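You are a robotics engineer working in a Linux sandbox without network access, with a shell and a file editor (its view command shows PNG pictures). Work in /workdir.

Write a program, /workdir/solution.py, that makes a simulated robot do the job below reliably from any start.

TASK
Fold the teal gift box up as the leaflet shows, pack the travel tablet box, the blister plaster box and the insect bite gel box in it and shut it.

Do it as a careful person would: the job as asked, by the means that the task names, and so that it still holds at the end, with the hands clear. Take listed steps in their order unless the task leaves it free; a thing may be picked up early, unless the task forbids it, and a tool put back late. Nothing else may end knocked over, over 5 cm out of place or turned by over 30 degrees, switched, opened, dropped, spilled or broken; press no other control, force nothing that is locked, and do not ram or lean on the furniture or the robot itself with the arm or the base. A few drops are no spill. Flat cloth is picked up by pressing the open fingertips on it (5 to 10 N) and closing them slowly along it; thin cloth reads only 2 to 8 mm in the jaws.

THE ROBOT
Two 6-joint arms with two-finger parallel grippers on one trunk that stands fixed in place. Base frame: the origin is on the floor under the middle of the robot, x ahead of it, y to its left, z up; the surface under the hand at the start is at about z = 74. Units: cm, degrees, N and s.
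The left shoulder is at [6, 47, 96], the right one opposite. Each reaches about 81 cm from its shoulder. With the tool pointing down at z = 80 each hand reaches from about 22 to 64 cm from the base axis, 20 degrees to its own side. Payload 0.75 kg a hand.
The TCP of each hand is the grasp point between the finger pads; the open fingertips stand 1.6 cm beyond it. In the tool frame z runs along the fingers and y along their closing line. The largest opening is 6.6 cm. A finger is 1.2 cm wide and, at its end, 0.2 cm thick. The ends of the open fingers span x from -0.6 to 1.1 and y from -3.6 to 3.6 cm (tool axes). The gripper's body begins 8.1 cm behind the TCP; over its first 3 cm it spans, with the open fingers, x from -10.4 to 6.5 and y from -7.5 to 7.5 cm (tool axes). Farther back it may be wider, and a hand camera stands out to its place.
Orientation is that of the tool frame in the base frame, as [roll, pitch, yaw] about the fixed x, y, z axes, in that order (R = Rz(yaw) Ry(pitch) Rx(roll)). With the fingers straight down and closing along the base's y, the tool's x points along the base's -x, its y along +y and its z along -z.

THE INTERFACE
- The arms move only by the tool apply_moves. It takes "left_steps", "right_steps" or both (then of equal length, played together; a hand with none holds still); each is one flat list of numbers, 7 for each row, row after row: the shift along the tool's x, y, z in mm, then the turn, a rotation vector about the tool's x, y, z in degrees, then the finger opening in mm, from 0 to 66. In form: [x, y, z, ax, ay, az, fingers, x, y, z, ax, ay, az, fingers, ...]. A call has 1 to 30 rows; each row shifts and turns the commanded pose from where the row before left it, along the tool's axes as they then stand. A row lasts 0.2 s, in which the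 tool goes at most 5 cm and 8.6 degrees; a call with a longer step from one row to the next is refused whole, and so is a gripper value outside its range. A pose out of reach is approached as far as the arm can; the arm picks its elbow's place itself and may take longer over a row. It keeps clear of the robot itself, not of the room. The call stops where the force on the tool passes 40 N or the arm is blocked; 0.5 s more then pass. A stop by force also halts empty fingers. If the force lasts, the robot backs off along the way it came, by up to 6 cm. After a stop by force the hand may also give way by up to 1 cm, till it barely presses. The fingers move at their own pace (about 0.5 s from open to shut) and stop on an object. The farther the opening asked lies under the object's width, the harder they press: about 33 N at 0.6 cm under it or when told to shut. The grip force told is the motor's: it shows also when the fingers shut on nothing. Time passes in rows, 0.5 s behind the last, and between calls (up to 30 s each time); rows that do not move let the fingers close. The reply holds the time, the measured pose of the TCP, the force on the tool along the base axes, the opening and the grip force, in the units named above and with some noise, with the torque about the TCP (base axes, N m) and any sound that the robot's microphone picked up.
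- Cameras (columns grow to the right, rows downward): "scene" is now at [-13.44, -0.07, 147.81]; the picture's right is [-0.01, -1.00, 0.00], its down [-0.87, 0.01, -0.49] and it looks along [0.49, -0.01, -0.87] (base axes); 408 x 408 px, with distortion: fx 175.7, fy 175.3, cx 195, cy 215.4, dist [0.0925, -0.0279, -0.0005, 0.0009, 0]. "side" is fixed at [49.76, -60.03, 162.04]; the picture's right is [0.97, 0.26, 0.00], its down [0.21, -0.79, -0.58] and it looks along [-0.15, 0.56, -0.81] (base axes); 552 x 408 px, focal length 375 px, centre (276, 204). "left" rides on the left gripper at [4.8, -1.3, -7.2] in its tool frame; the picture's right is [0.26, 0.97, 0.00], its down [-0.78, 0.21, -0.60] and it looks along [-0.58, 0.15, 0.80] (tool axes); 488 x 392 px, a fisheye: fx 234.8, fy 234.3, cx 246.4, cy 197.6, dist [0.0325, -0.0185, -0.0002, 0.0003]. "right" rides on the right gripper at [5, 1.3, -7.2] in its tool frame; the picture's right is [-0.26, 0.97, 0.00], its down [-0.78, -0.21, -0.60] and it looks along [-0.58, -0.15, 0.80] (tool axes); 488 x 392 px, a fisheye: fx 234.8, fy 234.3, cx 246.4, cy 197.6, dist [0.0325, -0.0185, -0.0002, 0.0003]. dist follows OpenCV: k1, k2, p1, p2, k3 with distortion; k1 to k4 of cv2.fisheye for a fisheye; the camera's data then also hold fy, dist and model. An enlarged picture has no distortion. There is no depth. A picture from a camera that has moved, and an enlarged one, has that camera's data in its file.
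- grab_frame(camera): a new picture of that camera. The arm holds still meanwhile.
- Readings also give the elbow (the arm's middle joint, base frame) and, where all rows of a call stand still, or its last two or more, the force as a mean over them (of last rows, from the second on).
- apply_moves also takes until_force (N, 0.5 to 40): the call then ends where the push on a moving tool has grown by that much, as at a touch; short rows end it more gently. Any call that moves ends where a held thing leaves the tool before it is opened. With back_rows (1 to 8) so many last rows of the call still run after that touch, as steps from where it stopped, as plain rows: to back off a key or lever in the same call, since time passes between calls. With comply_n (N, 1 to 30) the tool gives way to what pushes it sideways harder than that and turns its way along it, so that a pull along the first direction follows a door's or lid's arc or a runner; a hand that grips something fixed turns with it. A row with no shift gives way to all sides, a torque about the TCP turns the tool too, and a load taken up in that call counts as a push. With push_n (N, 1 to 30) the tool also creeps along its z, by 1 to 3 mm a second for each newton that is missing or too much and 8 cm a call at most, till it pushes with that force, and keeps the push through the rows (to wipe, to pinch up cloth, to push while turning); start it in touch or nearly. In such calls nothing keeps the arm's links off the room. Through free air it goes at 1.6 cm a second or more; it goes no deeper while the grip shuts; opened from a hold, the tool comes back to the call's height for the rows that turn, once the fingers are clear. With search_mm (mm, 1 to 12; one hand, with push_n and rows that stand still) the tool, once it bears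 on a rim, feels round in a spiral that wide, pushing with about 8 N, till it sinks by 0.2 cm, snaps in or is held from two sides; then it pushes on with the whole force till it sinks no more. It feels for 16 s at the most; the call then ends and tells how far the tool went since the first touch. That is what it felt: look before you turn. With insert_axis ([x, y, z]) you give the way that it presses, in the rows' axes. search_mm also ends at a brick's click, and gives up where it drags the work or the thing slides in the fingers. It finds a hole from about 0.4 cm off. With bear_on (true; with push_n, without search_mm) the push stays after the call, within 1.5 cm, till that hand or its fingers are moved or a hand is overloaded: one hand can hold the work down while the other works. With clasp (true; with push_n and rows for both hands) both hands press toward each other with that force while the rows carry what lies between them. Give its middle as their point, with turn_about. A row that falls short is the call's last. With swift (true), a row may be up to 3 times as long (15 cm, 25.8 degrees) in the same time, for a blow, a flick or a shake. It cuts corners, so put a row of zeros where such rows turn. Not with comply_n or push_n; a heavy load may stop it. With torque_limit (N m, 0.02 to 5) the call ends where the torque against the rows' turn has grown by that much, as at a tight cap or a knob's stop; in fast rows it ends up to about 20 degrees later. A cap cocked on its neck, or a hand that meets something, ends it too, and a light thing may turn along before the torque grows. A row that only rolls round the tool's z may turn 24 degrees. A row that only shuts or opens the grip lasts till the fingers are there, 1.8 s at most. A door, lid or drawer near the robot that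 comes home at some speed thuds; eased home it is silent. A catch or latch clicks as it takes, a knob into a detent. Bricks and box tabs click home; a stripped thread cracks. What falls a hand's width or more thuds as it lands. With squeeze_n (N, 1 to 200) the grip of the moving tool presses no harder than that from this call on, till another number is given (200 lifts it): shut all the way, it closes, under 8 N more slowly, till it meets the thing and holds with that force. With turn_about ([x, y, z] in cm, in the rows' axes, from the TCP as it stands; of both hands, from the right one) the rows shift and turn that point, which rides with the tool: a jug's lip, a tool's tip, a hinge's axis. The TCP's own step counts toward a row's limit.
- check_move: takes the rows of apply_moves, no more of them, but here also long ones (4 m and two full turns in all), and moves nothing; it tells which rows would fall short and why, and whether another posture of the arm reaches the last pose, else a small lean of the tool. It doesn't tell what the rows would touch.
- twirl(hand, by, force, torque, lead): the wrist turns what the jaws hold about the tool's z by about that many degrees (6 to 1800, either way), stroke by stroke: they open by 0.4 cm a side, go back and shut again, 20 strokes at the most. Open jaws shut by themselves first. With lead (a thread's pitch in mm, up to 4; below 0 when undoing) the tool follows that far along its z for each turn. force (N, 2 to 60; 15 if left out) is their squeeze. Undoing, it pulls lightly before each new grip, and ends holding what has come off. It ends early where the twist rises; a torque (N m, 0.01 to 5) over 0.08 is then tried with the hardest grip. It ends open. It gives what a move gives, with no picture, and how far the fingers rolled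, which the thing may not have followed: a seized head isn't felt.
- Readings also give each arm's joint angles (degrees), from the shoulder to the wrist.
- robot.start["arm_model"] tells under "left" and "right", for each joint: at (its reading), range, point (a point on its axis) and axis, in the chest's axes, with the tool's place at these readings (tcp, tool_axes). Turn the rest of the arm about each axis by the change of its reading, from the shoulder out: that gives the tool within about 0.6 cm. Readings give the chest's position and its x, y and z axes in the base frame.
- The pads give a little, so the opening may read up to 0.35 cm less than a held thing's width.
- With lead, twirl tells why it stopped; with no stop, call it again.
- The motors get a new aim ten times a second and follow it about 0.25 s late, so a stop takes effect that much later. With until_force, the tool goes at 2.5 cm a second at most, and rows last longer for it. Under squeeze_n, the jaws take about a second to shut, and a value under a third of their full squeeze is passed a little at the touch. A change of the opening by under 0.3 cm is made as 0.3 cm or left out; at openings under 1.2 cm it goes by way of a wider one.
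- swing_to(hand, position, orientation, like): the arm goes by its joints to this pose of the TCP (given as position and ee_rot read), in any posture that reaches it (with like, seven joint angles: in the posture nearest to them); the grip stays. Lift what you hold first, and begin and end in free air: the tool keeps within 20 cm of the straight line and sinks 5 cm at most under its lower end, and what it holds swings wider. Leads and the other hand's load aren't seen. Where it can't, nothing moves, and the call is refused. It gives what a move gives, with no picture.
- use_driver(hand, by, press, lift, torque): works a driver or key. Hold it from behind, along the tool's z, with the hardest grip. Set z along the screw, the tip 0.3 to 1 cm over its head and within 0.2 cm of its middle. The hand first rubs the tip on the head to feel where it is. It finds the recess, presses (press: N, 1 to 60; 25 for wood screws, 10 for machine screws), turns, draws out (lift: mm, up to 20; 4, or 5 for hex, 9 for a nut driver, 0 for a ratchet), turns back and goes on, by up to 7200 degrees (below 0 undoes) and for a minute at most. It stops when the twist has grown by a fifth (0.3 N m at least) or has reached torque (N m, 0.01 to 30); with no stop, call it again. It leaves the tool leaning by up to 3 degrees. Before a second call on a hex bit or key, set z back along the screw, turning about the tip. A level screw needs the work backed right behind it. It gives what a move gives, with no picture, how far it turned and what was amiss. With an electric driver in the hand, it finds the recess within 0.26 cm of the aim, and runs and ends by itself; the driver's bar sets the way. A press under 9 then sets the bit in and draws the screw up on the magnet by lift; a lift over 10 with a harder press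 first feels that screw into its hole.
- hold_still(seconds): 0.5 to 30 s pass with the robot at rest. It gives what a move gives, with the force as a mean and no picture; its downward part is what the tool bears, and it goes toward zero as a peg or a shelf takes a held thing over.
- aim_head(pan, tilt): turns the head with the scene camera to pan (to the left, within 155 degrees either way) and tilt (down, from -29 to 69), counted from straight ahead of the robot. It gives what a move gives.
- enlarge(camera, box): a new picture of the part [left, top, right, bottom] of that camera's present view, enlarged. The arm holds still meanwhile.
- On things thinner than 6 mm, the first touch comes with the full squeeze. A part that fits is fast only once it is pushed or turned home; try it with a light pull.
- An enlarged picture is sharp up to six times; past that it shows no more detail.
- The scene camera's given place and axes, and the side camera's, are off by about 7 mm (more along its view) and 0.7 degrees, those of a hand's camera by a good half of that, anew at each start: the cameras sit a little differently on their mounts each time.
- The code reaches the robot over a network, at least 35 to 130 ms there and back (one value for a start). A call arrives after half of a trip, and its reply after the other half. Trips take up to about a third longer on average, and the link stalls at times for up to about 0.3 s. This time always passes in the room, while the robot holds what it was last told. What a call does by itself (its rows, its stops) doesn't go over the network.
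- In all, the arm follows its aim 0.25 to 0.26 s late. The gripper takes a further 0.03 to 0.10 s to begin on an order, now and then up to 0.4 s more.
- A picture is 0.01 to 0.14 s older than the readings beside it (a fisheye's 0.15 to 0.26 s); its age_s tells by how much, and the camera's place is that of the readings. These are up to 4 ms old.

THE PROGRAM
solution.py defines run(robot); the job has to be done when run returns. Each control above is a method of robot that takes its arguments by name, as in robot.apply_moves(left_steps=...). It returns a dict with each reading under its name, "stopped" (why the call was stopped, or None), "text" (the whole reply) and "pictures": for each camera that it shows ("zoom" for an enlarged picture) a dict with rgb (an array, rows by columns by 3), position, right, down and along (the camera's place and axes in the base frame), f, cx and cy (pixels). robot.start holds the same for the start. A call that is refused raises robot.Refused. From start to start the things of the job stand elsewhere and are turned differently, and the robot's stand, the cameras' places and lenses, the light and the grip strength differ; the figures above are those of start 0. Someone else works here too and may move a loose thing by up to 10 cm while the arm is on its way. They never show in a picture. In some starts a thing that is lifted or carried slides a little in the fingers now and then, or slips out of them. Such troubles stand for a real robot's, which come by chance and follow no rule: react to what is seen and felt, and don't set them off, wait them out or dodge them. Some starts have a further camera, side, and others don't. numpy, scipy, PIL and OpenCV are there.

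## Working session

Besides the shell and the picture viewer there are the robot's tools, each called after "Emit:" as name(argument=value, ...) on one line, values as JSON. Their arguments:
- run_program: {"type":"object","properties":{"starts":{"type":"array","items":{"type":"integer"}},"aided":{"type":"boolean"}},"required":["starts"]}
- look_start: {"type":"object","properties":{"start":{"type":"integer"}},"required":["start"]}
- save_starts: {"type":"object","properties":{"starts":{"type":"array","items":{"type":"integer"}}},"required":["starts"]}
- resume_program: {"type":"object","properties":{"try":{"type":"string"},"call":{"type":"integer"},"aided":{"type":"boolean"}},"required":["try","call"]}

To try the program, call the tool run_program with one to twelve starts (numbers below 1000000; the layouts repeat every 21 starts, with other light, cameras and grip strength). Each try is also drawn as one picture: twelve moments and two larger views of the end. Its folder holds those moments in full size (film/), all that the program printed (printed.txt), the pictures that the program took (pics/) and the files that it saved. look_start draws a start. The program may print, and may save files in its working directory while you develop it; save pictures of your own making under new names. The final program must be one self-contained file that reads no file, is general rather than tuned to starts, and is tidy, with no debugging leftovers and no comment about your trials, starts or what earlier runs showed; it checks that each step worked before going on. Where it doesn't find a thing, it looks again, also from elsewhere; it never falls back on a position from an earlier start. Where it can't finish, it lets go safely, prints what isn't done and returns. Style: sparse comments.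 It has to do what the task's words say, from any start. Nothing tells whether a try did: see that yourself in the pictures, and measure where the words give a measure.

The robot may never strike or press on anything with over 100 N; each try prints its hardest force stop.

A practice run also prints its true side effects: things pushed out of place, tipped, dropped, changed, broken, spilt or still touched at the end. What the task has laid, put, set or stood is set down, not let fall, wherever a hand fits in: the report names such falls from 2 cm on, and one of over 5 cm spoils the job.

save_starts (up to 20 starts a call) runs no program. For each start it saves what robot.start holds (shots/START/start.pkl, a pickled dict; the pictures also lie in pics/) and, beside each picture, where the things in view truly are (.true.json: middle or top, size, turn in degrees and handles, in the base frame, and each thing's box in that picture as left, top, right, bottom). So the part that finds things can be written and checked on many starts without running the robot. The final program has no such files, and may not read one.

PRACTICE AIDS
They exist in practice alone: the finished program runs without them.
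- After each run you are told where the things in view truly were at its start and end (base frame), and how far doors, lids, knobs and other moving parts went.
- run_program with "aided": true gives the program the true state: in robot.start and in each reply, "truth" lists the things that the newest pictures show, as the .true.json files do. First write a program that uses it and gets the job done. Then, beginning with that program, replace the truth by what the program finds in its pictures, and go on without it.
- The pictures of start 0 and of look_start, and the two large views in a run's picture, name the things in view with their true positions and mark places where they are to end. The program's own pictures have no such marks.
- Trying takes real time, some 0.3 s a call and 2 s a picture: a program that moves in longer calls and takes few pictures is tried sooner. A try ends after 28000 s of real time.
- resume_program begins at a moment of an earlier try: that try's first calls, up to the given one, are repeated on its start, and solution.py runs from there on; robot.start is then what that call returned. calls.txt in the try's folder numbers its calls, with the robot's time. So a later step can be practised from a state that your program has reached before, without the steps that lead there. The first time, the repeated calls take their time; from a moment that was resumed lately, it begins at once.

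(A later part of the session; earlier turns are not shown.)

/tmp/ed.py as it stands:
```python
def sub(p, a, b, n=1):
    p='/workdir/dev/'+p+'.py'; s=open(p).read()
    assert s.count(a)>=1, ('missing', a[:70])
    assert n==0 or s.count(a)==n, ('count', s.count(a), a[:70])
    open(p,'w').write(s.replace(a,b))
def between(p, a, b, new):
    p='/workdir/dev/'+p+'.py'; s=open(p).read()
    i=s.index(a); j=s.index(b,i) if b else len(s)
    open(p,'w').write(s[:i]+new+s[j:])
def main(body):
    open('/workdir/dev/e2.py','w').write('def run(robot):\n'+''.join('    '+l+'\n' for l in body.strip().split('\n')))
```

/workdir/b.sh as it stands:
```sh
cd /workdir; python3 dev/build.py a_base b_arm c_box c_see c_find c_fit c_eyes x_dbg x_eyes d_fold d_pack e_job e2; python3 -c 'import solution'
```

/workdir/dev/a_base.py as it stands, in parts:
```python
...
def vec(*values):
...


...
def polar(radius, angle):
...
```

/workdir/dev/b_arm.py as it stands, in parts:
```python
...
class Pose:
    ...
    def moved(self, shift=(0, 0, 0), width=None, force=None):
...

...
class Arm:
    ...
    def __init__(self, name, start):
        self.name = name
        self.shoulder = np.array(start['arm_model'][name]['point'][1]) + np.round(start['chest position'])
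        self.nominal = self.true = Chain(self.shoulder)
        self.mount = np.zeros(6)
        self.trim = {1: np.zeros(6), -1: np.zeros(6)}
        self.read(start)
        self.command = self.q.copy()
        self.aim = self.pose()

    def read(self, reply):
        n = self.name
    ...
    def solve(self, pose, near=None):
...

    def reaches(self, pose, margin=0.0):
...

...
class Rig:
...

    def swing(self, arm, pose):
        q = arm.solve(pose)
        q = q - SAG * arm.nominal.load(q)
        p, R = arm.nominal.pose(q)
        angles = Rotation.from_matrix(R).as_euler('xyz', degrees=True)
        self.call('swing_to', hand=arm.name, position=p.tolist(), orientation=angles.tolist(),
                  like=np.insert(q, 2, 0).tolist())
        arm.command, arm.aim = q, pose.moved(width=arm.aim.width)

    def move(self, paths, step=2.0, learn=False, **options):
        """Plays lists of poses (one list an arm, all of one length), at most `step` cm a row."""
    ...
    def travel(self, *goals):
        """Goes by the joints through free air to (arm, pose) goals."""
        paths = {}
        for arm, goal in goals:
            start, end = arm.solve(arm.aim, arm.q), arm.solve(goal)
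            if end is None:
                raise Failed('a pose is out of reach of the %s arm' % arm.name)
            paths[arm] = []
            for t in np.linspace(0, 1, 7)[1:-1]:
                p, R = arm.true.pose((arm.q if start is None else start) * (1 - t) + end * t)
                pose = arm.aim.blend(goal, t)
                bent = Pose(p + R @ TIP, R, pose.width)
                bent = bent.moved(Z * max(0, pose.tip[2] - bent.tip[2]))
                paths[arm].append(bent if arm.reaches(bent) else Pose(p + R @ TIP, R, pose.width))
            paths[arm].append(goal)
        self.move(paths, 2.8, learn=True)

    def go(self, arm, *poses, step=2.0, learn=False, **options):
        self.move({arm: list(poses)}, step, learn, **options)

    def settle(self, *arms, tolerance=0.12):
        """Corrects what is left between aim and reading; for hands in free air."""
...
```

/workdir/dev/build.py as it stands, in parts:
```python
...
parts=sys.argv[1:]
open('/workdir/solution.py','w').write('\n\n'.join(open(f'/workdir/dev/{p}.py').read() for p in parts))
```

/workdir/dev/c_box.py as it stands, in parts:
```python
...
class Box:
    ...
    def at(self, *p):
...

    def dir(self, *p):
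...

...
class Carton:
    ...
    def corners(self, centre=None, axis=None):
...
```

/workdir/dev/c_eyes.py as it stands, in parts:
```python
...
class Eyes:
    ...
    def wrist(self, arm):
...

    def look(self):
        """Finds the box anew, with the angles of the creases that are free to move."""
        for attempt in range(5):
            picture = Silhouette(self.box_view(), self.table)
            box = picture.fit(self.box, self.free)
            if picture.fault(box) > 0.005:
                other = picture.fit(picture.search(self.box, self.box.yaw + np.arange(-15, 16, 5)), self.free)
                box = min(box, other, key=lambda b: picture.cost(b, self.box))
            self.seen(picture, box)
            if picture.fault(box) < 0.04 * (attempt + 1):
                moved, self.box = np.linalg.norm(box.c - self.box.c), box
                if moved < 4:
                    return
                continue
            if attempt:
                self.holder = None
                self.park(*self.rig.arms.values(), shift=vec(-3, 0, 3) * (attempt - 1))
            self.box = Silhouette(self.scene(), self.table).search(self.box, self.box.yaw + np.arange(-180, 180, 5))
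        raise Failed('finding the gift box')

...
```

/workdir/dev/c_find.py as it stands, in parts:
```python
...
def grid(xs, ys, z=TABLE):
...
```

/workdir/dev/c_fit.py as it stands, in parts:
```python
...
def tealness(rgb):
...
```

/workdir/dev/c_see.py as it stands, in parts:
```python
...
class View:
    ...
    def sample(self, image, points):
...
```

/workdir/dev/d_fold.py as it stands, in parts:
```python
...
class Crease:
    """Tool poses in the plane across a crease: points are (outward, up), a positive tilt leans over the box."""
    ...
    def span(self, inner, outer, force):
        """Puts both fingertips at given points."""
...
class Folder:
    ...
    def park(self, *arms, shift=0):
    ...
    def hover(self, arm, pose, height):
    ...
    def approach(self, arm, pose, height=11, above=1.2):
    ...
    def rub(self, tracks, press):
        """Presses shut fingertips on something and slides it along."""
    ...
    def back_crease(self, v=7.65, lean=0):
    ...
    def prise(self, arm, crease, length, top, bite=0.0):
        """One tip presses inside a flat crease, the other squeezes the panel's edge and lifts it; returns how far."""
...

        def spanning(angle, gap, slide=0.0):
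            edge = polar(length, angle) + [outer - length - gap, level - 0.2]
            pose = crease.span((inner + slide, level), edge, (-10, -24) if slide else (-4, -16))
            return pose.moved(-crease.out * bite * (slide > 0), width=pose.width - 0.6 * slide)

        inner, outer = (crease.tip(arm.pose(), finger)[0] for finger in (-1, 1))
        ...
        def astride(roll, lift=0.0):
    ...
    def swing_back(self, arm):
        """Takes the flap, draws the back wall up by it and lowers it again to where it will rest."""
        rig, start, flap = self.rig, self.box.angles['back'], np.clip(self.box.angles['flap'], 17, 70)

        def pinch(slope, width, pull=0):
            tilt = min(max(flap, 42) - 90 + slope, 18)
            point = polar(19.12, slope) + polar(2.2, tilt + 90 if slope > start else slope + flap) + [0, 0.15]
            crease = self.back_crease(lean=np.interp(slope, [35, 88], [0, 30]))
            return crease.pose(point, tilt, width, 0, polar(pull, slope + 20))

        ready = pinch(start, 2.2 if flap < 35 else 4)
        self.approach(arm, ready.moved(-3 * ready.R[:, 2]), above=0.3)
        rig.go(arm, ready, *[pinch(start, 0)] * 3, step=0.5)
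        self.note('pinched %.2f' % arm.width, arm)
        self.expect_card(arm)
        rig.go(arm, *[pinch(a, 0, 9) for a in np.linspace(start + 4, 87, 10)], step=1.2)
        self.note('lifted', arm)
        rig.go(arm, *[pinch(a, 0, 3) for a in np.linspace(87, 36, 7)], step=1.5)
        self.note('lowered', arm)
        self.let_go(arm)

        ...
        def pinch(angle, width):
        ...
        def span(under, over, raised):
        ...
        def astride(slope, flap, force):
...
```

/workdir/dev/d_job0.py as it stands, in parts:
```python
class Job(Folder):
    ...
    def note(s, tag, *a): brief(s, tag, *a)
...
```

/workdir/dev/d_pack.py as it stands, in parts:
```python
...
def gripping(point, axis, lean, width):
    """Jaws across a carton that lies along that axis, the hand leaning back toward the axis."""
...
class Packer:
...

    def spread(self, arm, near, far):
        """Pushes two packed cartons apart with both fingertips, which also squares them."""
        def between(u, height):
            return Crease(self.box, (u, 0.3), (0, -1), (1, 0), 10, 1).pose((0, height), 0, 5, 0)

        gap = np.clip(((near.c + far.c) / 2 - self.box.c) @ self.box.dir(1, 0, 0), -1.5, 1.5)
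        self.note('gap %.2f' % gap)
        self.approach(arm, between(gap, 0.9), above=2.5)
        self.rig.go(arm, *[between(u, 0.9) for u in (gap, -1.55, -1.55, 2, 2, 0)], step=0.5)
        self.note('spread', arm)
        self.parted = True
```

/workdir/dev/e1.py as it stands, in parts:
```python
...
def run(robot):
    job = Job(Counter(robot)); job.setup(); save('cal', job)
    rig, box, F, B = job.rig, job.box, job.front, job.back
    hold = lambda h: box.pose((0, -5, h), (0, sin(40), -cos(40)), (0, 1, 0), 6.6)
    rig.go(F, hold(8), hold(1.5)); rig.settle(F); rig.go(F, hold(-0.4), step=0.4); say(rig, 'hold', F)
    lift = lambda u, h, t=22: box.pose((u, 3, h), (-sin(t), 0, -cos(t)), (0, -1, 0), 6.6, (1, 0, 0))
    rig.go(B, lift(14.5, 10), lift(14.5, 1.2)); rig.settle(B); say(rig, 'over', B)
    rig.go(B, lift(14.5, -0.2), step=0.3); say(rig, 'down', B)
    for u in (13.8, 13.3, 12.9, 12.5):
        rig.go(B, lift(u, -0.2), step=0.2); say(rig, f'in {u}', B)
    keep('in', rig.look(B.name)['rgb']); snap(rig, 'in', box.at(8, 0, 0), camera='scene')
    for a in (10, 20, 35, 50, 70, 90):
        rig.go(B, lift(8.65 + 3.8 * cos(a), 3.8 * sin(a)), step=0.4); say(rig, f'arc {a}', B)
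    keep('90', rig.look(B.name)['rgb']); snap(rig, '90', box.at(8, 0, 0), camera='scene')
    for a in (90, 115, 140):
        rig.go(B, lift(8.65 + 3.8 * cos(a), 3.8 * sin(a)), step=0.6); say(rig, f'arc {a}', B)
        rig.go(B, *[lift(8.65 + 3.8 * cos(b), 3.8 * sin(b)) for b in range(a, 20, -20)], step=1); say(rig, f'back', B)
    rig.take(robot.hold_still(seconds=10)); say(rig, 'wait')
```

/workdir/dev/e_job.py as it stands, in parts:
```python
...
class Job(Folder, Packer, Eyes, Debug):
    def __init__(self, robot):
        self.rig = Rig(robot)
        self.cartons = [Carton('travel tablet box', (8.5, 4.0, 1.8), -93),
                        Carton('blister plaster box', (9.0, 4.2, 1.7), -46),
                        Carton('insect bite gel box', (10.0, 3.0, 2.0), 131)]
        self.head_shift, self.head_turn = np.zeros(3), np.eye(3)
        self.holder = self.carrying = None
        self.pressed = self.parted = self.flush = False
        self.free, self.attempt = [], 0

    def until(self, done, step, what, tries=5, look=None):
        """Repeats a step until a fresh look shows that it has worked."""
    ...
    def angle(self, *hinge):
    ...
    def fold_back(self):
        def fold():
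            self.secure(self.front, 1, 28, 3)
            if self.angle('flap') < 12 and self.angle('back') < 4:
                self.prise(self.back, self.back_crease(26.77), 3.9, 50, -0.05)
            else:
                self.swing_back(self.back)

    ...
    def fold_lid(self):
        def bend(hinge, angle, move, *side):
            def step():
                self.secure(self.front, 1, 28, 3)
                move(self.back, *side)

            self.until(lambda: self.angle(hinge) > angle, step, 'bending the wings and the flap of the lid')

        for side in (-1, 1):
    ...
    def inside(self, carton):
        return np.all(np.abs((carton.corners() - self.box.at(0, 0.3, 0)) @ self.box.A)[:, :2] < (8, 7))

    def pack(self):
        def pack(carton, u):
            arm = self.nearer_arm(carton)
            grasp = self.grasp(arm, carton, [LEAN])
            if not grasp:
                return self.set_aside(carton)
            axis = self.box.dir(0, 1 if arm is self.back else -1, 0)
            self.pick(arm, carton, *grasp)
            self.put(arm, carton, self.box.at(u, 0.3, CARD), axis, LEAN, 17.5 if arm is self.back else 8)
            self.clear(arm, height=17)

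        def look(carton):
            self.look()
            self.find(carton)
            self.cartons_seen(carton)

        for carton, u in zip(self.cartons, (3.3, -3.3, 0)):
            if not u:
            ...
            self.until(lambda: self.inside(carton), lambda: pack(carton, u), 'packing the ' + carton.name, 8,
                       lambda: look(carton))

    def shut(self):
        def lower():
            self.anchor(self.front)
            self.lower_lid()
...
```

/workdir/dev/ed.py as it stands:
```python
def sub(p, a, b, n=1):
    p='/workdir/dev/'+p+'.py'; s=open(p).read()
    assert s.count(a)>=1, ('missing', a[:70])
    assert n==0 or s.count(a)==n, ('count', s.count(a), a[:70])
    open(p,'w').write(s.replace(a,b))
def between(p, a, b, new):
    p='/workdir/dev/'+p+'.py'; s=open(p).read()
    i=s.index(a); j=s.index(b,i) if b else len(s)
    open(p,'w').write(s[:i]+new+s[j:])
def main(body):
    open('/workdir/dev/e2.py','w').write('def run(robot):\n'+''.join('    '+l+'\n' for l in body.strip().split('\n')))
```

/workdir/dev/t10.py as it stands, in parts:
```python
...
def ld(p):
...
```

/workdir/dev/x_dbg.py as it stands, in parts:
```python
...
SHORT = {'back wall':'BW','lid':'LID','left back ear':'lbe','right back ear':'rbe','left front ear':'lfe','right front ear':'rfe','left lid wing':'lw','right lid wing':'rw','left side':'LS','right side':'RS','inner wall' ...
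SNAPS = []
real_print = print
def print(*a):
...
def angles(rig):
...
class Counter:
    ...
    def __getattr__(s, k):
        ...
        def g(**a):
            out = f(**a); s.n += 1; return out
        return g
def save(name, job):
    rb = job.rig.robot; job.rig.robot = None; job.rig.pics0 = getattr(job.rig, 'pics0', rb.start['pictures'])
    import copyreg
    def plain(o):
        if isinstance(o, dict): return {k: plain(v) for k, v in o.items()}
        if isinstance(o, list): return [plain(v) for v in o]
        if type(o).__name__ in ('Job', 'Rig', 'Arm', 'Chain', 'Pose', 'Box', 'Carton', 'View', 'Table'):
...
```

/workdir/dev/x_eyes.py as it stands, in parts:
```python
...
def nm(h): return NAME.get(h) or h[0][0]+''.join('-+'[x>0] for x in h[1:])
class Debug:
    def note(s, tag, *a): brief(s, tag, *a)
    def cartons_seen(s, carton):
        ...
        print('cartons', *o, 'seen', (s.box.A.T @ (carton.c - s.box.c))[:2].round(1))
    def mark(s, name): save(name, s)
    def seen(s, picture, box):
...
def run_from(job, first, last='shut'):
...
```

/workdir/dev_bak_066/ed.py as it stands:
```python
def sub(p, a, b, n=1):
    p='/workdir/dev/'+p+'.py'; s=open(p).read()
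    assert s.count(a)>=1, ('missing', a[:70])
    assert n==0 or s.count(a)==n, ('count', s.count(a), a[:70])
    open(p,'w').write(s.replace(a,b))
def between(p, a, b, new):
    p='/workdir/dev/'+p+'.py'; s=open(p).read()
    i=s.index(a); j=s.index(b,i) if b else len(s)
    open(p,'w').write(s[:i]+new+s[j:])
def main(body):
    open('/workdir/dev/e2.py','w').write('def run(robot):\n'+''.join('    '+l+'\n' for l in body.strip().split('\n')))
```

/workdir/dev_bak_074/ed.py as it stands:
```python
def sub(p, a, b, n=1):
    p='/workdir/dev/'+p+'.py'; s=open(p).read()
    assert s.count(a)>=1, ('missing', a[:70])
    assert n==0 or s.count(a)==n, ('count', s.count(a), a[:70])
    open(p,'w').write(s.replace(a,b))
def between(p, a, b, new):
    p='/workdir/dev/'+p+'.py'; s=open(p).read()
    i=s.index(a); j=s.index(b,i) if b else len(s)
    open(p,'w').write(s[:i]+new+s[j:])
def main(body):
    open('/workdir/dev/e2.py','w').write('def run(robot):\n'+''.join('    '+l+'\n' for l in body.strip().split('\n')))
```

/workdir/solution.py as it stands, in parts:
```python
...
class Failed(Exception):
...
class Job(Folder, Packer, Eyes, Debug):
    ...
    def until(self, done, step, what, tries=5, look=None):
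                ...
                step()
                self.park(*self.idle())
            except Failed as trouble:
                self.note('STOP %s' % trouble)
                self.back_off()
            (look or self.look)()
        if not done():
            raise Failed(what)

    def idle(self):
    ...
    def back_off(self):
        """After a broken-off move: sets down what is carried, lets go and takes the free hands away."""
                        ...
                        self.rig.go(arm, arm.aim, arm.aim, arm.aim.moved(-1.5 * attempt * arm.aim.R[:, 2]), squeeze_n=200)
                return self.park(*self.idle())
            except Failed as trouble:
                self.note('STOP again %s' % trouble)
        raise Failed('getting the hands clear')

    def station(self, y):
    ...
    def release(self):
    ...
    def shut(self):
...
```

```bash
cd /workdir/dev && cat > p_tmp.py <<'EOF'
from ed import *
# D
sub('b_arm','''        self.aim = self.pose()

    def read''','''        self.aim = self.park = self.pose()

    def read''')
sub('b_arm','''    def swing(self, arm, pose):
        q = arm.solve(pose)
''','''    def swing(self, arm, pose):
        """Sets the commanded pose outright, whereas rows only add to it."""
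        q = arm.solve(pose)
''')
sub('b_arm','''        arm.command, arm.aim = q, pose.moved(width=arm.aim.width)
''','''        arm.command, arm.aim, arm.trim = q, pose, {1: np.zeros(6), -1: np.zeros(6)}
''')
sub('b_arm','''        self.move(paths, 2.8, learn=True)
''','''        self.move(paths, 2.8, learn=True)
        for arm, goal in goals:
            travelled(arm, goal)
            if np.linalg.norm(arm.pose().tip - goal.tip) > 0.7:
                self.swing(arm, goal)
''')
sub('d_fold','''        def spanning(angle, gap, slide=0.0):
            edge = polar(length, angle) + [outer - length - gap, level - 0.2]
            pose = crease.span((inner + slide, level), edge, (-10, -24) if slide else (-4, -16))
''','''        def spanning(angle, gap, slide=0.0):
            edge = polar(length, angle) + [outer - length - gap, level - 0.2]
            ease = np.clip(np.linalg.norm(arm.force) - 29, 0, 6) * (angle > 24)
            pose = crease.span((inner + slide, level), edge, (ease - 10, -24) if slide else (-4, -16))
''')
# A
sub('e_job','''self.prise(self.back, self.back_crease(26.77), 3.9, 50, -0.05)''',
 '''self.prise(self.back, self.back_crease(26.77), 3.9, np.interp(self.angle('flap'), [3, 12], [50, 29]), -0.05)''')
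sub('d_fold','''        rig, start, flap = self.rig, self.box.angles['back'], np.clip(self.box.angles['flap'], 17, 70)
''','''        rig, start = self.rig, self.box.angles['back']
        flap = np.clip(self.box.angles['flap'], 17 if start < 8 else -15, 70)
''')
sub('d_fold','''pinch(start, 2.2 if flap < 35 else 4)''','''pinch(start, 2.2 if flap < 35 and start < 8 else 4)''')
sub('e_job','''                move(self.back, *side)

            self.until(lambda: self.angle(hinge) > angle, step, 'bending the wings and the flap of the lid')
''','''                if self.angle('back') < 21:
                    self.swing_back(self.back)
                else:
                    move(self.back, *side)

            self.until(lambda: self.angle(hinge) > angle, step, 'bending the wings and the flap of the lid', 7)
''')
# B
between('d_pack','    def spread(','', '''    def astride(self, u, height):
        """Both fingertips in a line along the packed cartons."""
        return Crease(self.box, (u, 0.3), (0, -1), (1, 0), 12, 1).pose((0, height), 0, 5, 0)

    def spread(self, arm, near, far):
        """Pushes two packed cartons apart, which also squares them."""
        gap = np.clip(((near.c + far.c) / 2 - self.box.c) @ self.box.dir(1, 0, 0), -1.5, 1.5)
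        self.note('gap %.2f' % gap)
        self.approach(arm, self.astride(gap, 0.9), above=2.5)
        self.rig.go(arm, *[self.astride(u, 0.9) for u in (gap, -1.55, -1.55, 1.95, 1.95, 0)], step=0.5)
        self.note('spread', arm)
        self.parted = True

    def draw_off(self, arm, side):
        """Slides a packed carton away from the side wall."""
        poses = [self.astride(side * u + 0.5, 2.05) for u in (5.3, 4.3, 3.3)]
        self.approach(arm, poses[0], above=4)
        self.rub({arm: poses}, 8)
        self.note('drawn', arm)
''')
sub('c_eyes','''    def look(self):
''','''    def look_inside(self):
        """Notes the sides at which a carton lies where the lid's wing has to go."""
        self.look()
        self.hover(self.front, gripping(self.box.at(0, -1, 0), self.box.dir(0, -1, 0), 5, 0), 12)
        view = self.wrist(self.front)
        self.park(self.front)
        self.crowded = []
        for side in (-1, 1):
            points = grid(side * np.linspace(7.3, 7.6, 4), np.linspace(-5, 5.5, 24), 2.05)
            rgb = view.sample(view.rgb, points @ self.box.A.T + self.box.c)
            if np.mean((tealness(rgb) < 0.03) & (rgb.max(-1) > 50)) > 0.08:
                self.crowded.append(side)
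        self.inside_seen(view)

    def look(self):
''')
sub('e_job','''                       lambda: look(carton))
''','''                       lambda: look(carton))
        self.look_inside()
        self.until(lambda: not self.crowded or self.attempt > 2, lambda: self.draw_off(self.front, self.crowded[0]),
                   'making room for the wings', look=self.look_inside)
''')
sub('e_job','''        self.free, self.attempt = [], 0
''','''        self.free, self.crowded, self.attempt = [], [], 0
''')
# C
sub('e_job','''        return np.all(np.abs((carton.corners() - self.box.at(0, 0.3, 0)) @ self.box.A)[:, :2] < (8, 7))
''','''        corners = (carton.corners() - self.box.at(0, 0.3, 0)) @ self.box.A
        return np.all(np.abs(corners[:, :2]) < vec(8, 7) + 0.5 * max(self.attempt - 3, 0))
''')
sub('x_eyes','''    def mark(s''','''    def inside_seen(s, view):
        us = np.arange(-8.4, 8.4, 0.05); rgb = view.sample(view.rgb, grid(us, np.linspace(-5, 5.5, 24), 2.05) @ s.box.A.T + s.box.c)
        hit = us[((tealness(rgb) < 0.03) & (rgb.max(-1) > 50)).mean(1) > 0.1]
        print('inside', s.crowded, hit[[0, -1]] if len(hit) else '', 'call', s.rig.robot.n); s.cartons_seen(s.cartons[0])
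        if FORCE and not s.crowded: s.crowded = [FORCE.pop()]
    def mark(s''')
sub('x_eyes','''class Debug:''','''FORCE = []
def travelled(arm, goal):
    e = np.linalg.norm(arm.pose().tip - goal.tip)
    if e > 0.45: print('TRAVEL', arm.name, round(e, 2))
class Debug:''')
sub('x_dbg','''            out = f(**a); s.n += 1; return out''','''            out = f(**a); s.n += 1
            for l in out['text'].split('\\n'):
                key = re.sub(r'[-\\d.]+', '', l)[:60]
                if key not in KINDS:
                    KINDS.add(key); open('kinds.txt', 'a').write(f'{s.n} {l[:300]}\\n')
            return out''')
sub('x_dbg','SNAPS = []','SNAPS = []; KINDS = set()')
main('''job = Job(Counter(robot))
if round(robot.start['left_position'][0] * 100) % 2: FORCE[:] = [1, -1]
run_from(job, 'setup')''')
EOF
python3 p_tmp.py && sh ../b.sh && cat > t17.py <<'EOF'
from t10 import *
import glob
for d in ('074_start16','074_start37','074_start38','074_start24','073_start10','073_start20'):
    j=ld(d+'/pack'); a=j.front
    print(d,j.box.c.round(1),[ (a.solve(p).round() if a.solve(p) is not None else None) for p in (j.astride(-4.8,2.05),j.astride(-4.8,6.05),j.astride(5.8,2.05))], a.reaches(gripping(j.box.at(0,-1,12),j.box.dir(0,-1,0),5,0),2))
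EOF
python3 t17.py
```

```text
074_start16 [44.4  3.3 74. ] [array([ 50.,  64.,  39., -12.,  70.,  49.]), array([ 50.,  61.,  37., -12.,  74.,  48.]), array([ 58.,  46.,  75., -15.,  53.,  61.])] True
074_start37 [44.  4. 74.] [array([ 49.,  61.,  45., -12.,  67.,  50.]), array([ 49.,  57.,  44., -12.,  71.,  50.]), array([ 58.,  45.,  77., -15.,  52.,  63.])] True
074_start38 [42.3 -2.8 74. ] [array([ 50.,  61.,  44., -10.,  68.,  49.]), array([ 50.,  58.,  43., -10.,  73.,  49.]), array([ 58.,  45.,  76., -13.,  54.,  62.])] True
074_start24 [42.   2.6 74. ] [array([50., 60., 46., -9., 65., 47.]), array([50., 57., 44., -9., 70., 46.]), array([ 59.,  45.,  77., -12.,  51.,  59.])] True
073_start10 [42.  -2.8 74. ] [array([ 51.,  59.,  48., -10.,  64.,  46.]), array([ 51.,  56.,  47., -10.,  69.,  45.]), array([ 59.,  44.,  77., -13.,  51.,  59.])] True
073_start20 [43.5  3.2 74. ] [array([ 50.,  61.,  43., -10.,  66.,  49.]), array([ 50.,  58.,  42., -10.,  71.,  48.]), array([ 59.,  46.,  74., -13.,  52.,  62.])] True
```

```bash
cd /workdir/dev && cat > f_run.py <<'EOF'
def run(robot):
    job = Job(robot)
    stages = [('finding the blank', job.setup), ('clearing the work place', job.make_room),
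              ('centring the blank', job.centre_blank), ('folding the sides', job.fold_sides),
              ('folding the ears', job.fold_ears), ('folding the front wall', job.fold_front),
              ('folding the back wall', job.fold_back), ('bending the wings and the flap', job.fold_lid),
              ('packing the cartons', job.pack), ('shutting the lid', job.shut)]
    for i, (_, stage) in enumerate(stages):
        try:
            stage()
        except Exception as trouble:
            print('Gave up at: %s. Not done: %s.' % (trouble, ', '.join(name for name, _ in stages[i:])))
            job.holder = None
            job.back_off()
            return
    print('The gift box is folded, packed and shut.')
EOF
cat > p_tmp.py <<'EOF'
from ed import *
sub('e_job','''                self.note('STOP %s' % trouble)
                self.back_off()
''','''                self.note('STOP %s' % trouble)
                print('Trouble in %s: %s' % (what, trouble))
                if not self.back_off():
                    raise Failed('getting the hands clear')
''')
sub('e_job','''                return self.park(*self.idle())
            except Failed as trouble:
                self.note('STOP again %s' % trouble)
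        raise Failed('getting the hands clear')
''','''                self.park(*self.idle())
                return True
            except Failed as trouble:
                print('Trouble in backing off: %s' % trouble)
        return False
''')
EOF
python3 p_tmp.py; cat > release.py <<'EOF'
import re
parts='a_base b_arm c_box c_see c_find c_fit c_eyes d_fold d_pack e_job f_run'.split()
s='\n\n'.join(open(f'/workdir/dev/{p}.py').read() for p in parts)
s=re.sub(r'^ *(self\.(note|seen|calibrated|cartons_seen|inside_seen)|travelled)\(.*\n','',s,flags=re.M)
open('/workdir/release.py','w').write(s)
EOF
python3 release.py; cd ..; python3 -c 'import release'; python3 -m pyflakes release.py; wc release.py; sh b.sh
```

```text
 1853 10911 88717 release.py
Traceback (most recent call last):
  File "<string>", line 1, in <module>
    import release
  File "/workdir/release.py", line 1581, in <module>
    class Job(Folder, Packer, Eyes, Debug):
                                    ^^^^^
NameError: name 'Debug' is not defined
python3.13: No module named pyflakes
```

Emit:
run_program(starts=[19,24,25,30,1024,1034,1044,1029,1049,1054,1020,1004], aided=true)

```text
start 19: the program ran to its end; ended at 1173 s after 579 calls; force stops 0; side effects: none; picture: runs/078_start19/film.png
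truly, at the start (base frame, cm): teal gift box middle [39.5, 0.3, 74.1], turned -151.0 degrees; travel tablet box middle [40.7, 24.6, 74.9], turned -54.0 degrees; teal gift box inside top [39.6, 0.2, 74.3], turned -151.0 degrees; blister plaster box middle [55.4, 32.5, 74.8], turned 143.0 degrees; insect bite gel box middle [51.2, -42.7, 75.0], turned -169.0 degrees; teal gift box right side middle [29.9, -5.1, 74.1], turned to 0.0 degrees (shut 90.0, open 0.0); teal gift box right back ear middle [34.8, -13.9, 74.1], turned to 0.0 degrees (shut 90.0, open 0.0); teal gift box inner wall middle [31.9, 13.8, 74.1], turned to 0.0 degrees (shut 90.0, open 0.0); teal gift box wall top middle [33.2, 11.5, 74.1], turned to -0.0 degrees (shut 90.0, open 0.0); teal gift box right front ear middle [24.9, 3.8, 74.1], turned to -0.0 degrees (shut 90.0, open 0.0); teal gift box front wall middle [34.6, 9.1, 74.1], turned to -0.0 degrees (shut 90.0, open 0.0); teal gift box back wall middle [44.5, -8.5, 74.1], turned to -0.0 degrees (shut 90.0, open 0.0); teal gift box right lid wing middle [40.6, -22.0, 74.1], turned to 0.0 degrees (shut 90.0, open 0.0); teal gift box left front ear middle [44.1, 14.7, 74.1], turned to -0.0 degrees (shut 90.0, open 0.0); teal gift box lid middle [49.2, -16.8, 74.1], turned to 0.0 degrees (shut 90.0, open 0.0); teal gift box left side middle [49.2, 5.7, 74.1], turned to 0.0 degrees (shut 90.0, open 0.0)
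truly, at the end (base frame, cm): teal gift box middle [42.1, 2.3, 74.1], turned 180.0 degrees; travel tablet box middle [37.3, 2.1, 75.2], turned -90.0 degrees; teal gift box inside top [42.1, 2.1, 74.3], turned 180.0 degrees; blister plaster box middle [46.7, 1.6, 75.1], turned 91.0 degrees; insect bite gel box middle [42.0, 1.8, 75.3], turned -90.0 degrees; teal gift box wall top middle [42.1, 9.6, 78.9], turned to 93.2 degrees (shut 90.0, open 0.0); teal gift box front wall middle [42.1, 9.9, 76.6], turned to 89.5 degrees (shut 90.0, open 0.0); teal gift box inner wall middle [42.1, 9.3, 76.5], turned to 87.3 degrees (shut 90.0, open 0.0); teal gift box lid flap middle [42.1, 8.8, 76.9], turned to 85.4 degrees (shut 90.0, open 0.0); teal gift box left front ear middle [47.8, 9.6, 76.6], turned to 89.6 degrees (shut 90.0, open 0.0); zinc capsule box middle [41.9, -84.1, 111.0], turned -90.0 degrees; camomile tea box middle [42.5, -84.5, 84.0], turned -90.0 degrees; teal gift box right back ear middle [36.1, -5.1, 76.5], turned to 89.5 degrees (shut 90.0, open 0.0); teal gift box back wall middle [42.1, -5.5, 76.6], turned to 87.4 degrees (shut 90.0, open 0.0)
truly, parts that move: teal gift box right side turns from 90 (shut) to 0 (open) degrees: 0 at the start, 0 to 159.5 on the way, 90.8 at the end; teal gift box right back ear turns from 90 (shut) to 0 (open) degrees: 0 at the start, -73.5 to 169.3 on the way, 89.5 at the end; teal gift box inner wall turns from 90 (shut) to 0 (open) degrees: 0 at the start, 0 to 110.2 on the way, 87.3 at the end; teal gift box wall top turns from 90 (shut) to 0 (open) degrees: -0 at the start, -0 to 97.2 on the way, 93.2 at the end; teal gift box right front ear turns from 90 (shut) to 0 (open) degrees: -0 at the start, -73.5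 to 164.3 on the way, 89.6 at the end; teal gift box front wall turns from 90 (shut) to 0 (open) degrees: -0 at the start, -0.1 to 90.5 on the way, 89.5 at the end; teal gift box back wall turns from 90 (shut) to 0 (open) degrees: -0 at the start, -0 to 90.6 on the way, 87.4 at the end; teal gift box right lid wing turns from 90 (shut) to 0 (open) degrees: 0 at the start, 0 to 172 on the way, 94.1 at the end
{'FW': 90, 'WT': 88, 'IW': 92, 'BW': 88, 'LID': 95, 'FL': 60, 's-': 90, 'e--': 90, 'e-+': 90, 'w-': 97, 's+': 90, 'e+-': 90, 'e++': 90, 'w+': 97} calls 579

start 24: the program ran to its end; ended at 1127 s after 555 calls; force stops 0; side effects: none; picture: runs/078_start24/film.png
truly, at the start (base frame, cm): teal gift box middle [49.6, 5.2, 74.1], turned 169.0 degrees; travel tablet box middle [47.6, 35.7, 74.9], turned 79.0 degrees; teal gift box inside top [49.5, 5.0, 74.3], turned 169.0 degrees; blister plaster box middle [66.0, 35.6, 74.8], turned -155.0 degrees; insect bite gel box middle [61.5, -34.4, 75.0], turned -118.0 degrees; teal gift box right front ear middle [40.7, 17.4, 74.1], turned to -0.0 degrees (shut 90.0, open 0.0); teal gift box inner wall middle [52.6, 20.4, 74.1], turned to 0.0 degrees (shut 90.0, open 0.0); teal gift box wall top middle [52.0, 17.8, 74.1], turned to -0.0 degrees (shut 90.0, open 0.0); teal gift box front wall middle [51.5, 15.1, 74.1], turned to -0.0 degrees (shut 90.0, open 0.0); teal gift box right side middle [38.7, 7.3, 74.1], turned to 0.0 degrees (shut 90.0, open 0.0); teal gift box right back ear middle [36.8, -2.5, 74.1], turned to 0.0 degrees (shut 90.0, open 0.0); teal gift box right lid wing middle [35.9, -12.4, 74.1], turned to 0.0 degrees (shut 90.0, open 0.0); teal gift box left front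 ear middle [62.4, 13.1, 74.1], turned to -0.0 degrees (shut 90.0, open 0.0); teal gift box back wall middle [47.6, -4.7, 74.1], turned to -0.0 degrees (shut 90.0, open 0.0); teal gift box lid middle [45.8, -14.1, 74.1], turned to 0.0 degrees (shut 90.0, open 0.0); teal gift box lid flap middle [44.0, -23.0, 74.1], turned to 0.0 degrees (shut 90.0, open 0.0)
truly, at the end (base frame, cm): teal gift box middle [43.5, 3.4, 74.1], turned -180.0 degrees; travel tablet box middle [38.3, 1.6, 75.2], turned 90.0 degrees; teal gift box inside top [43.5, 3.2, 74.3], turned -180.0 degrees; blister plaster box middle [47.9, 3.6, 75.1], turned 89.0 degrees; insect bite gel box middle [43.0, 3.3, 75.3], turned -90.0 degrees; teal gift box wall top middle [43.5, 10.7, 78.9], turned to 91.6 degrees (shut 90.0, open 0.0); teal gift box right front ear middle [37.7, 10.7, 76.6], turned to 89.6 degrees (shut 90.0, open 0.0); teal gift box front wall middle [43.5, 11.1, 76.6], turned to 89.5 degrees (shut 90.0, open 0.0); teal gift box inner wall middle [43.5, 10.4, 76.6], turned to 88.9 degrees (shut 90.0, open 0.0); teal gift box lid flap middle [43.5, 10.0, 77.0], turned to 85.5 degrees (shut 90.0, open 0.0); camomile tea box middle [47.5, -79.5, 84.0], turned -90.0 degrees; teal gift box left front ear middle [49.2, 10.7, 76.6], turned to 89.6 degrees (shut 90.0, open 0.0); camomile tea box middle [54.8, -79.5, 84.0], turned -90.0 degrees; teal gift box right back ear middle [37.5, -4.0, 76.6], turned to 89.4 degrees (shut 90.0, open 0.0); teal gift box back wall middle [43.5, -4.4, 76.6], turned to 87.4 degrees (shut 90.0, open 0.0)
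truly, parts that move: teal gift box right front ear turns from 90 (shut) to 0 (open) degrees: -0 at the start, -31.5 to 172 on the way, 89.6 at the end; teal gift box inner wall turns from 90 (shut) to 0 (open) degrees: 0 at the start, -0.1 to 110.3 on the way, 88.9 at the end; teal gift box wall top turns from 90 (shut) to 0 (open) degrees: -0 at the start, -0.1 to 97.7 on the way, 91.6 at the end; teal gift box front wall turns from 90 (shut) to 0 (open) degrees: -0 at the start, -0.1 to 90.6 on the way, 89.5 at the end; teal gift box right side turns from 90 (shut) to 0 (open) degrees: 0 at the start, 0 to 147.9 on the way, 89.6 at the end; teal gift box right back ear turns from 90 (shut) to 0 (open) degrees: 0 at the start, -31.4 to 162.8 on the way, 89.4 at the end; teal gift box right lid wing turns from 90 (shut) to 0 (open) degrees: 0 at the start, 0 to 172 on the way, 93.9 at the end; teal gift box left front ear turns from 90 (shut) to 0 (open) degrees: -0 at the start, -49.5 to 162.1 on the way, 89.6 at the end
{'FW': 90, 'WT': 88, 'IW': 92, 'BW': 88, 'LID': 96, 'FL': 60, 's-': 90, 'e--': 90, 'e-+': 90, 'w-': 97, 's+': 90, 'e+-': 90, 'e++': 90, 'w+': 97} calls 555

start 25: the program ran to its end; ended at 1339 s after 688 calls; force stops 1, the hardest at 40 N; side effects: none; picture: runs/078_start25/film.png
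truly, at the start (base frame, cm): teal gift box middle [48.9, 2.4, 74.1], turned 177.0 degrees; travel tablet box middle [44.0, 29.1, 74.9], turned 67.0 degrees; teal gift box inside top [48.9, 2.3, 74.3], turned 177.0 degrees; blister plaster box middle [67.9, 20.1, 74.8], turned 62.0 degrees; insect bite gel box middle [49.2, -40.9, 75.0], turned -48.0 degrees; teal gift box right front ear middle [38.4, 13.2, 74.1], turned to -0.0 degrees (shut 90.0, open 0.0); teal gift box right back ear middle [37.5, -7.1, 74.1], turned to 0.0 degrees (shut 90.0, open 0.0); teal gift box right lid wing middle [38.0, -17.0, 74.1], turned to 0.0 degrees (shut 90.0, open 0.0); teal gift box wall top middle [49.5, 15.2, 74.1], turned to -0.0 degrees (shut 90.0, open 0.0); teal gift box inner wall middle [49.7, 17.9, 74.1], turned to 0.0 degrees (shut 90.0, open 0.0); teal gift box front wall middle [49.4, 12.5, 74.1], turned to -0.0 degrees (shut 90.0, open 0.0); teal gift box right side middle [37.9, 3.0, 74.1], turned to 0.0 degrees (shut 90.0, open 0.0); teal gift box back wall middle [48.5, -7.6, 74.1], turned to -0.0 degrees (shut 90.0, open 0.0); teal gift box lid middle [48.0, -17.2, 74.1], turned to 0.0 degrees (shut 90.0, open 0.0); teal gift box lid flap middle [47.6, -26.3, 74.1], turned to 0.0 degrees (shut 90.0, open 0.0); teal gift box left front ear middle [60.5, 12.2, 74.1], turned to -0.0 degrees (shut 90.0, open 0.0)
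truly, at the end (base frame, cm): teal gift box middle [44.3, 3.9, 74.1], turned 178.0 degrees; travel tablet box middle [39.6, 4.2, 75.2], turned 87.0 degrees; teal gift box inside top [44.3, 3.8, 74.3], turned 178.0 degrees; blister plaster box middle [48.8, 3.3, 75.1], turned -92.0 degrees; insect bite gel box middle [44.3, 3.2, 75.3], turned 88.0 degrees; face cream pot middle [52.7, 71.7, 110.9], turned -81.0 degrees; teal gift box wall top middle [44.6, 11.3, 78.9], turned to 94.9 degrees (shut 90.0, open 0.0); teal gift box right front ear middle [38.9, 11.5, 76.6], turned to 89.6 degrees (shut 90.0, open 0.0); teal gift box front wall middle [44.6, 11.6, 76.6], turned to 89.5 degrees (shut 90.0, open 0.0); teal gift box inner wall middle [44.6, 11.0, 76.5], turned to 85.6 degrees (shut 90.0, open 0.0); teal gift box lid flap middle [44.6, 10.5, 76.9], turned to 85.3 degrees (shut 90.0, open 0.0); teal gift box left front ear middle [50.3, 11.1, 76.5], turned to 89.6 degrees (shut 90.0, open 0.0); teal gift box right side middle [35.7, 4.2, 76.6], turned to 90.0 degrees (shut 90.0, open 0.0); teal gift box right lid wing middle [36.2, 3.8, 77.1], turned to 93.9 degrees (shut 90.0, open 0.0); teal gift box lid middle [44.3, 3.2, 78.9], turned to 92.9 degrees (shut 90.0, open 0.0); teal gift box right back ear middle [38.1, -3.2, 76.5], turned to 89.4 degrees (shut 90.0, open 0.0)
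truly, parts that move: teal gift box right front ear turns from 90 (shut) to 0 (open) degrees: -0 at the start, -75.5 to 170.2 on the way, 89.6 at the end; teal gift box right back ear turns from 90 (shut) to 0 (open) degrees: 0 at the start, -75.5 to 160.1 on the way, 89.4 at the end; teal gift box right lid wing turns from 90 (shut) to 0 (open) degrees: 0 at the start, 0 to 172 on the way, 93.9 at the end; teal gift box wall top turns from 90 (shut) to 0 (open) degrees: -0 at the start, -0.1 to 97.5 on the way, 94.9 at the end; teal gift box inner wall turns from 90 (shut) to 0 (open) degrees: 0 at the start, -0.1 to 109.9 on the way, 85.6 at the end; teal gift box front wall turns from 90 (shut) to 0 (open) degrees: -0 at the start, -0.1 to 90.5 on the way, 89.5 at the end; teal gift box right side turns from 90 (shut) to 0 (open) degrees: 0 at the start, 0 to 160.1 on the way, 90 at the end; teal gift box back wall turns from 90 (shut) to 0 (open) degrees: -0 at the start, -0 to 90.6 on the way, 87.3 at the end
{'FW': 90, 'WT': 88, 'IW': 92, 'BW': 88, 'LID': 92, 'FL': 80, 's-': 90, 'e--': 90, 'e-+': 90, 'w-': 97, 's+': 90, 'e+-': 90, 'e++': 90, 'w+': 97} calls 688

start 30: the program ran to its end; ended at 1170 s after 580 calls; force stops 0; side effects: none; picture: runs/078_start30/film.png
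truly, at the start (base frame, cm): teal gift box middle [44.6, -1.8, 74.1], turned 170.0 degrees; travel tablet box middle [43.4, 26.3, 74.9], turned 157.0 degrees; teal gift box inside top [44.6, -2.0, 74.3], turned 170.0 degrees; blister plaster box middle [58.4, 19.7, 74.8], turned 138.0 degrees; insect bite gel box middle [65.8, -37.4, 75.0], turned -162.0 degrees; teal gift box lid middle [41.1, -21.1, 74.1], turned to -0.0 degrees (shut 90.0, open 0.0); teal gift box right lid wing middle [31.2, -19.6, 74.1], turned to 0.0 degrees (shut 90.0, open 0.0); teal gift box back wall middle [42.8, -11.7, 74.1], turned to -0.0 degrees (shut 90.0, open 0.0); teal gift box right back ear middle [31.9, -9.7, 74.1], turned to 0.0 degrees (shut 90.0, open 0.0); teal gift box lid flap middle [39.4, -30.1, 74.1], turned to 0.0 degrees (shut 90.0, open 0.0); teal gift box left lid wing middle [50.9, -23.2, 74.1], turned to 0.0 degrees (shut 90.0, open 0.0); teal gift box left back ear middle [53.7, -13.7, 74.1], turned to 0.0 degrees (shut 90.0, open 0.0); teal gift box right front ear middle [35.6, 10.2, 74.1], turned to -0.0 degrees (shut 90.0, open 0.0); teal gift box right side middle [33.7, 0.2, 74.1], turned to 0.0 degrees (shut 90.0, open 0.0); teal gift box wall top middle [46.9, 10.8, 74.1], turned to -0.0 degrees (shut 90.0, open 0.0); teal gift box inner wall middle [47.4, 13.4, 74.1], turned to 0.0 degrees (shut 90.0, open 0.0)
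truly, at the end (base frame, cm): teal gift box middle [42.1, 3.1, 74.1], turned 177.0 degrees; travel tablet box middle [37.3, 3.3, 75.2], turned 86.0 degrees; teal gift box inside top [42.1, 2.9, 74.3], turned 177.0 degrees; blister plaster box middle [46.5, 2.6, 75.1], turned 86.0 degrees; insect bite gel box middle [42.0, 3.1, 75.3], turned -94.0 degrees; face cream pot middle [47.7, 66.7, 110.9], turned -81.0 degrees; teal gift box wall top middle [42.5, 10.4, 79.0], turned to 89.8 degrees (shut 90.0, open 0.0); teal gift box right front ear middle [36.7, 10.7, 76.6], turned to 89.6 degrees (shut 90.0, open 0.0); teal gift box front wall middle [42.5, 10.7, 76.6], turned to 89.4 degrees (shut 90.0, open 0.0); teal gift box inner wall middle [42.5, 10.0, 76.6], turned to 89.3 degrees (shut 90.0, open 0.0); teal gift box lid flap middle [42.5, 9.6, 77.0], turned to 86.9 degrees (shut 90.0, open 0.0); teal gift box left front ear middle [48.2, 10.0, 76.5], turned to 89.6 degrees (shut 90.0, open 0.0); teal gift box right side middle [33.4, 3.6, 76.6], turned to 89.2 degrees (shut 90.0, open 0.0); teal gift box right lid wing middle [34.0, 3.1, 77.1], turned to 93.8 degrees (shut 90.0, open 0.0); teal gift box lid middle [42.0, 2.3, 78.9], turned to 92.6 degrees (shut 90.0, open 0.0); teal gift box back wall middle [41.6, -4.7, 76.6], turned to 87.4 degrees (shut 90.0, open 0.0)
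truly, parts that move: teal gift box lid turns from 90 (shut) to 0 (open) degrees: -0 at the start, -12.4 to 92.7 on the way, 92.6 at the end; teal gift box right lid wing turns from 90 (shut) to 0 (open) degrees: 0 at the start, 0 to 172 on the way, 93.8 at the end; teal gift box back wall turns from 90 (shut) to 0 (open) degrees: -0 at the start, -0 to 90.6 on the way, 87.4 at the end; teal gift box right back ear turns from 90 (shut) to 0 (open) degrees: 0 at the start, -38.3 to 168.2 on the way, 89.4 at the end; teal gift box lid flap turns from 90 (shut) to 0 (open) degrees: 0 at the start, -23 to 104 on the way, 86.9 at the end; teal gift box left lid wing turns from 90 (shut) to 0 (open) degrees: 0 at the start, -0.4 to 172 on the way, 94.2 at the end; teal gift box left back ear turns from 90 (shut) to 0 (open) degrees: 0 at the start, -64.5 to 168.5 on the way, 89.5 at the end; teal gift box right front ear turns from 90 (shut) to 0 (open) degrees: -0 at the start, -38.3 to 163.7 on the way, 89.6 at the end
{'FW': 90, 'WT': 88, 'IW': 92, 'BW': 88, 'LID': 95, 'FL': 57, 's-': 90, 'e--': 90, 'e-+': 90, 'w-': 97, 's+': 90, 'e+-': 90, 'e++': 90, 'w+': 97} calls 580

start 1024: the program ran to its end; ended at 1099 s after 592 calls; force stops 0; side effects: none; picture: runs/078_start1024/film.png
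truly, at the start (base frame, cm): teal gift box middle [45.5, -2.2, 74.1], turned -179.0 degrees; travel tablet box middle [44.4, 32.6, 74.9], turned -141.0 degrees; teal gift box inside top [45.5, -2.3, 74.3], turned -179.0 degrees; blister plaster box middle [69.4, 16.2, 74.8], turned -66.0 degrees; insect bite gel box middle [60.0, -39.3, 75.0], turned -90.0 degrees; teal gift box right front ear middle [34.3, 7.9, 74.1], turned to -0.0 degrees (shut 90.0, open 0.0); teal gift box inner wall middle [45.2, 13.3, 74.1], turned to 0.0 degrees (shut 90.0, open 0.0); teal gift box wall top middle [45.3, 10.6, 74.1], turned to -0.0 degrees (shut 90.0, open 0.0); teal gift box front wall middle [45.3, 7.9, 74.1], turned to -0.0 degrees (shut 90.0, open 0.0); teal gift box right side middle [34.4, -2.4, 74.1], turned to -0.0 degrees (shut 90.0, open 0.0); teal gift box right back ear middle [34.6, -12.4, 74.1], turned to 0.0 degrees (shut 90.0, open 0.0); teal gift box right lid wing middle [35.8, -22.3, 74.1], turned to 0.0 degrees (shut 90.0, open 0.0); teal gift box back wall middle [45.7, -12.2, 74.1], turned to -0.0 degrees (shut 90.0, open 0.0); teal gift box lid middle [45.8, -21.8, 74.1], turned to 0.0 degrees (shut 90.0, open 0.0); teal gift box left front ear middle [56.4, 8.3, 74.1], turned to -0.0 degrees (shut 90.0, open 0.0); teal gift box lid flap middle [46.0, -30.9, 74.1], turned to 0.0 degrees (shut 90.0, open 0.0)
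truly, at the end (base frame, cm): teal gift box middle [43.9, 4.1, 74.1], turned 177.0 degrees; travel tablet box middle [40.3, 3.9, 75.2], turned 86.0 degrees; teal gift box inside top [43.9, 3.9, 74.3], turned 177.0 degrees; blister plaster box middle [47.0, 3.4, 75.1], turned -94.0 degrees; insect bite gel box middle [59.7, -43.7, 75.0], turned 180.0 degrees; teal gift box lid flap middle [42.5, -20.8, 84.9], turned to 52.7 degrees (shut 90.0, open 0.0); teal gift box right lid wing middle [34.9, -13.1, 81.4], turned to 95.1 degrees (shut 90.0, open 0.0); teal gift box lid middle [42.8, -14.1, 79.7], turned to -0.2 degrees (shut 90.0, open 0.0); face cream pot middle [52.7, 71.7, 110.9], turned -81.0 degrees; teal gift box left lid wing middle [50.9, -14.0, 81.4], turned to 95.4 degrees (shut 90.0, open 0.0); teal gift box wall top middle [44.3, 11.4, 78.9], turned to 91.2 degrees (shut 90.0, open 0.0); teal gift box right front ear middle [38.6, 11.8, 76.5], turned to 89.6 degrees (shut 90.0, open 0.0); teal gift box front wall middle [44.3, 11.8, 76.6], turned to 89.4 degrees (shut 90.0, open 0.0); teal gift box inner wall middle [44.3, 11.1, 76.6], turned to 88.0 degrees (shut 90.0, open 0.0); teal gift box left front ear middle [50.0, 11.1, 76.6], turned to 89.6 degrees (shut 90.0, open 0.0); teal gift box back wall middle [43.3, -5.7, 75.3], turned to 27.6 degrees (shut 90.0, open 0.0)
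truly, parts that move: teal gift box right front ear turns from 90 (shut) to 0 (open) degrees: -0 at the start, -68.4 to 172 on the way, 89.6 at the end; teal gift box inner wall turns from 90 (shut) to 0 (open) degrees: 0 at the start, 0 to 110.4 on the way, 88 at the end; teal gift box wall top turns from 90 (shut) to 0 (open) degrees: -0 at the start, -0 to 98.1 on the way, 91.2 at the end; teal gift box front wall turns from 90 (shut) to 0 (open) degrees: -0 at the start, -0.1 to 90.6 on the way, 89.4 at the end; teal gift box right side turns from 90 (shut) to 0 (open) degrees: -0 at the start, -0 to 158.2 on the way, 90.1 at the end; teal gift box right back ear turns from 90 (shut) to 0 (open) degrees: 0 at the start, -68.4 to 165 on the way, 88.4 at the end; teal gift box right lid wing turns from 90 (shut) to 0 (open) degrees: 0 at the start, -0.1 to 172 on the way, 95.1 at the end; teal gift box back wall turns from 90 (shut) to 0 (open) degrees: -0 at the start, -0 to 78.4 on the way, 27.6 at the end
pack <run_path>.Failed: packing the blister plaster box
{'FW': 90, 'WT': 88, 'IW': 92, 'BW': 27, 'LID': 0, 'FL': 56, 's-': 90, 'e--': 90, 'e-+': 90, 'w-': 97, 's+': 90, 'e+-': 90, 'e++': 90, 'w+': 97} calls 592

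start 1034: the program ran to its end; ended at 1059 s after 503 calls; force stops 0; side effects: none; picture: runs/078_start1034/film.png
truly, at the start (base frame, cm): teal gift box middle [38.8, 5.7, 74.1], turned -174.0 degrees; travel tablet box middle [44.7, 31.7, 74.9], turned 88.0 degrees; teal gift box inside top [38.8, 5.5, 74.3], turned -174.0 degrees; blister plaster box middle [60.3, 36.1, 74.8], turned 69.0 degrees; insect bite gel box middle [46.9, -33.7, 75.0], turned -110.0 degrees; teal gift box right back ear middle [28.8, -5.4, 74.1], turned to 0.0 degrees (shut 90.0, open 0.0); teal gift box back wall middle [39.8, -4.3, 74.1], turned to -0.0 degrees (shut 90.0, open 0.0); teal gift box right lid wing middle [30.7, -15.1, 74.1], turned to 0.0 degrees (shut 90.0, open 0.0); teal gift box lid middle [40.7, -13.9, 74.1], turned to 0.0 degrees (shut 90.0, open 0.0); teal gift box right side middle [27.8, 4.6, 74.1], turned to 0.0 degrees (shut 90.0, open 0.0); teal gift box left back ear middle [50.8, -3.2, 74.1], turned to 0.0 degrees (shut 90.0, open 0.0); teal gift box lid flap middle [41.6, -22.9, 74.1], turned to 0.0 degrees (shut 90.0, open 0.0); teal gift box left lid wing middle [50.7, -13.2, 74.1], turned to 0.0 degrees (shut 90.0, open 0.0); teal gift box left side middle [49.8, 6.8, 74.1], turned to 0.0 degrees (shut 90.0, open 0.0); teal gift box front wall middle [37.8, 15.7, 74.1], turned to -0.0 degrees (shut 90.0, open 0.0); teal gift box right front ear middle [26.8, 14.8, 74.1], turned to -0.0 degrees (shut 90.0, open 0.0)
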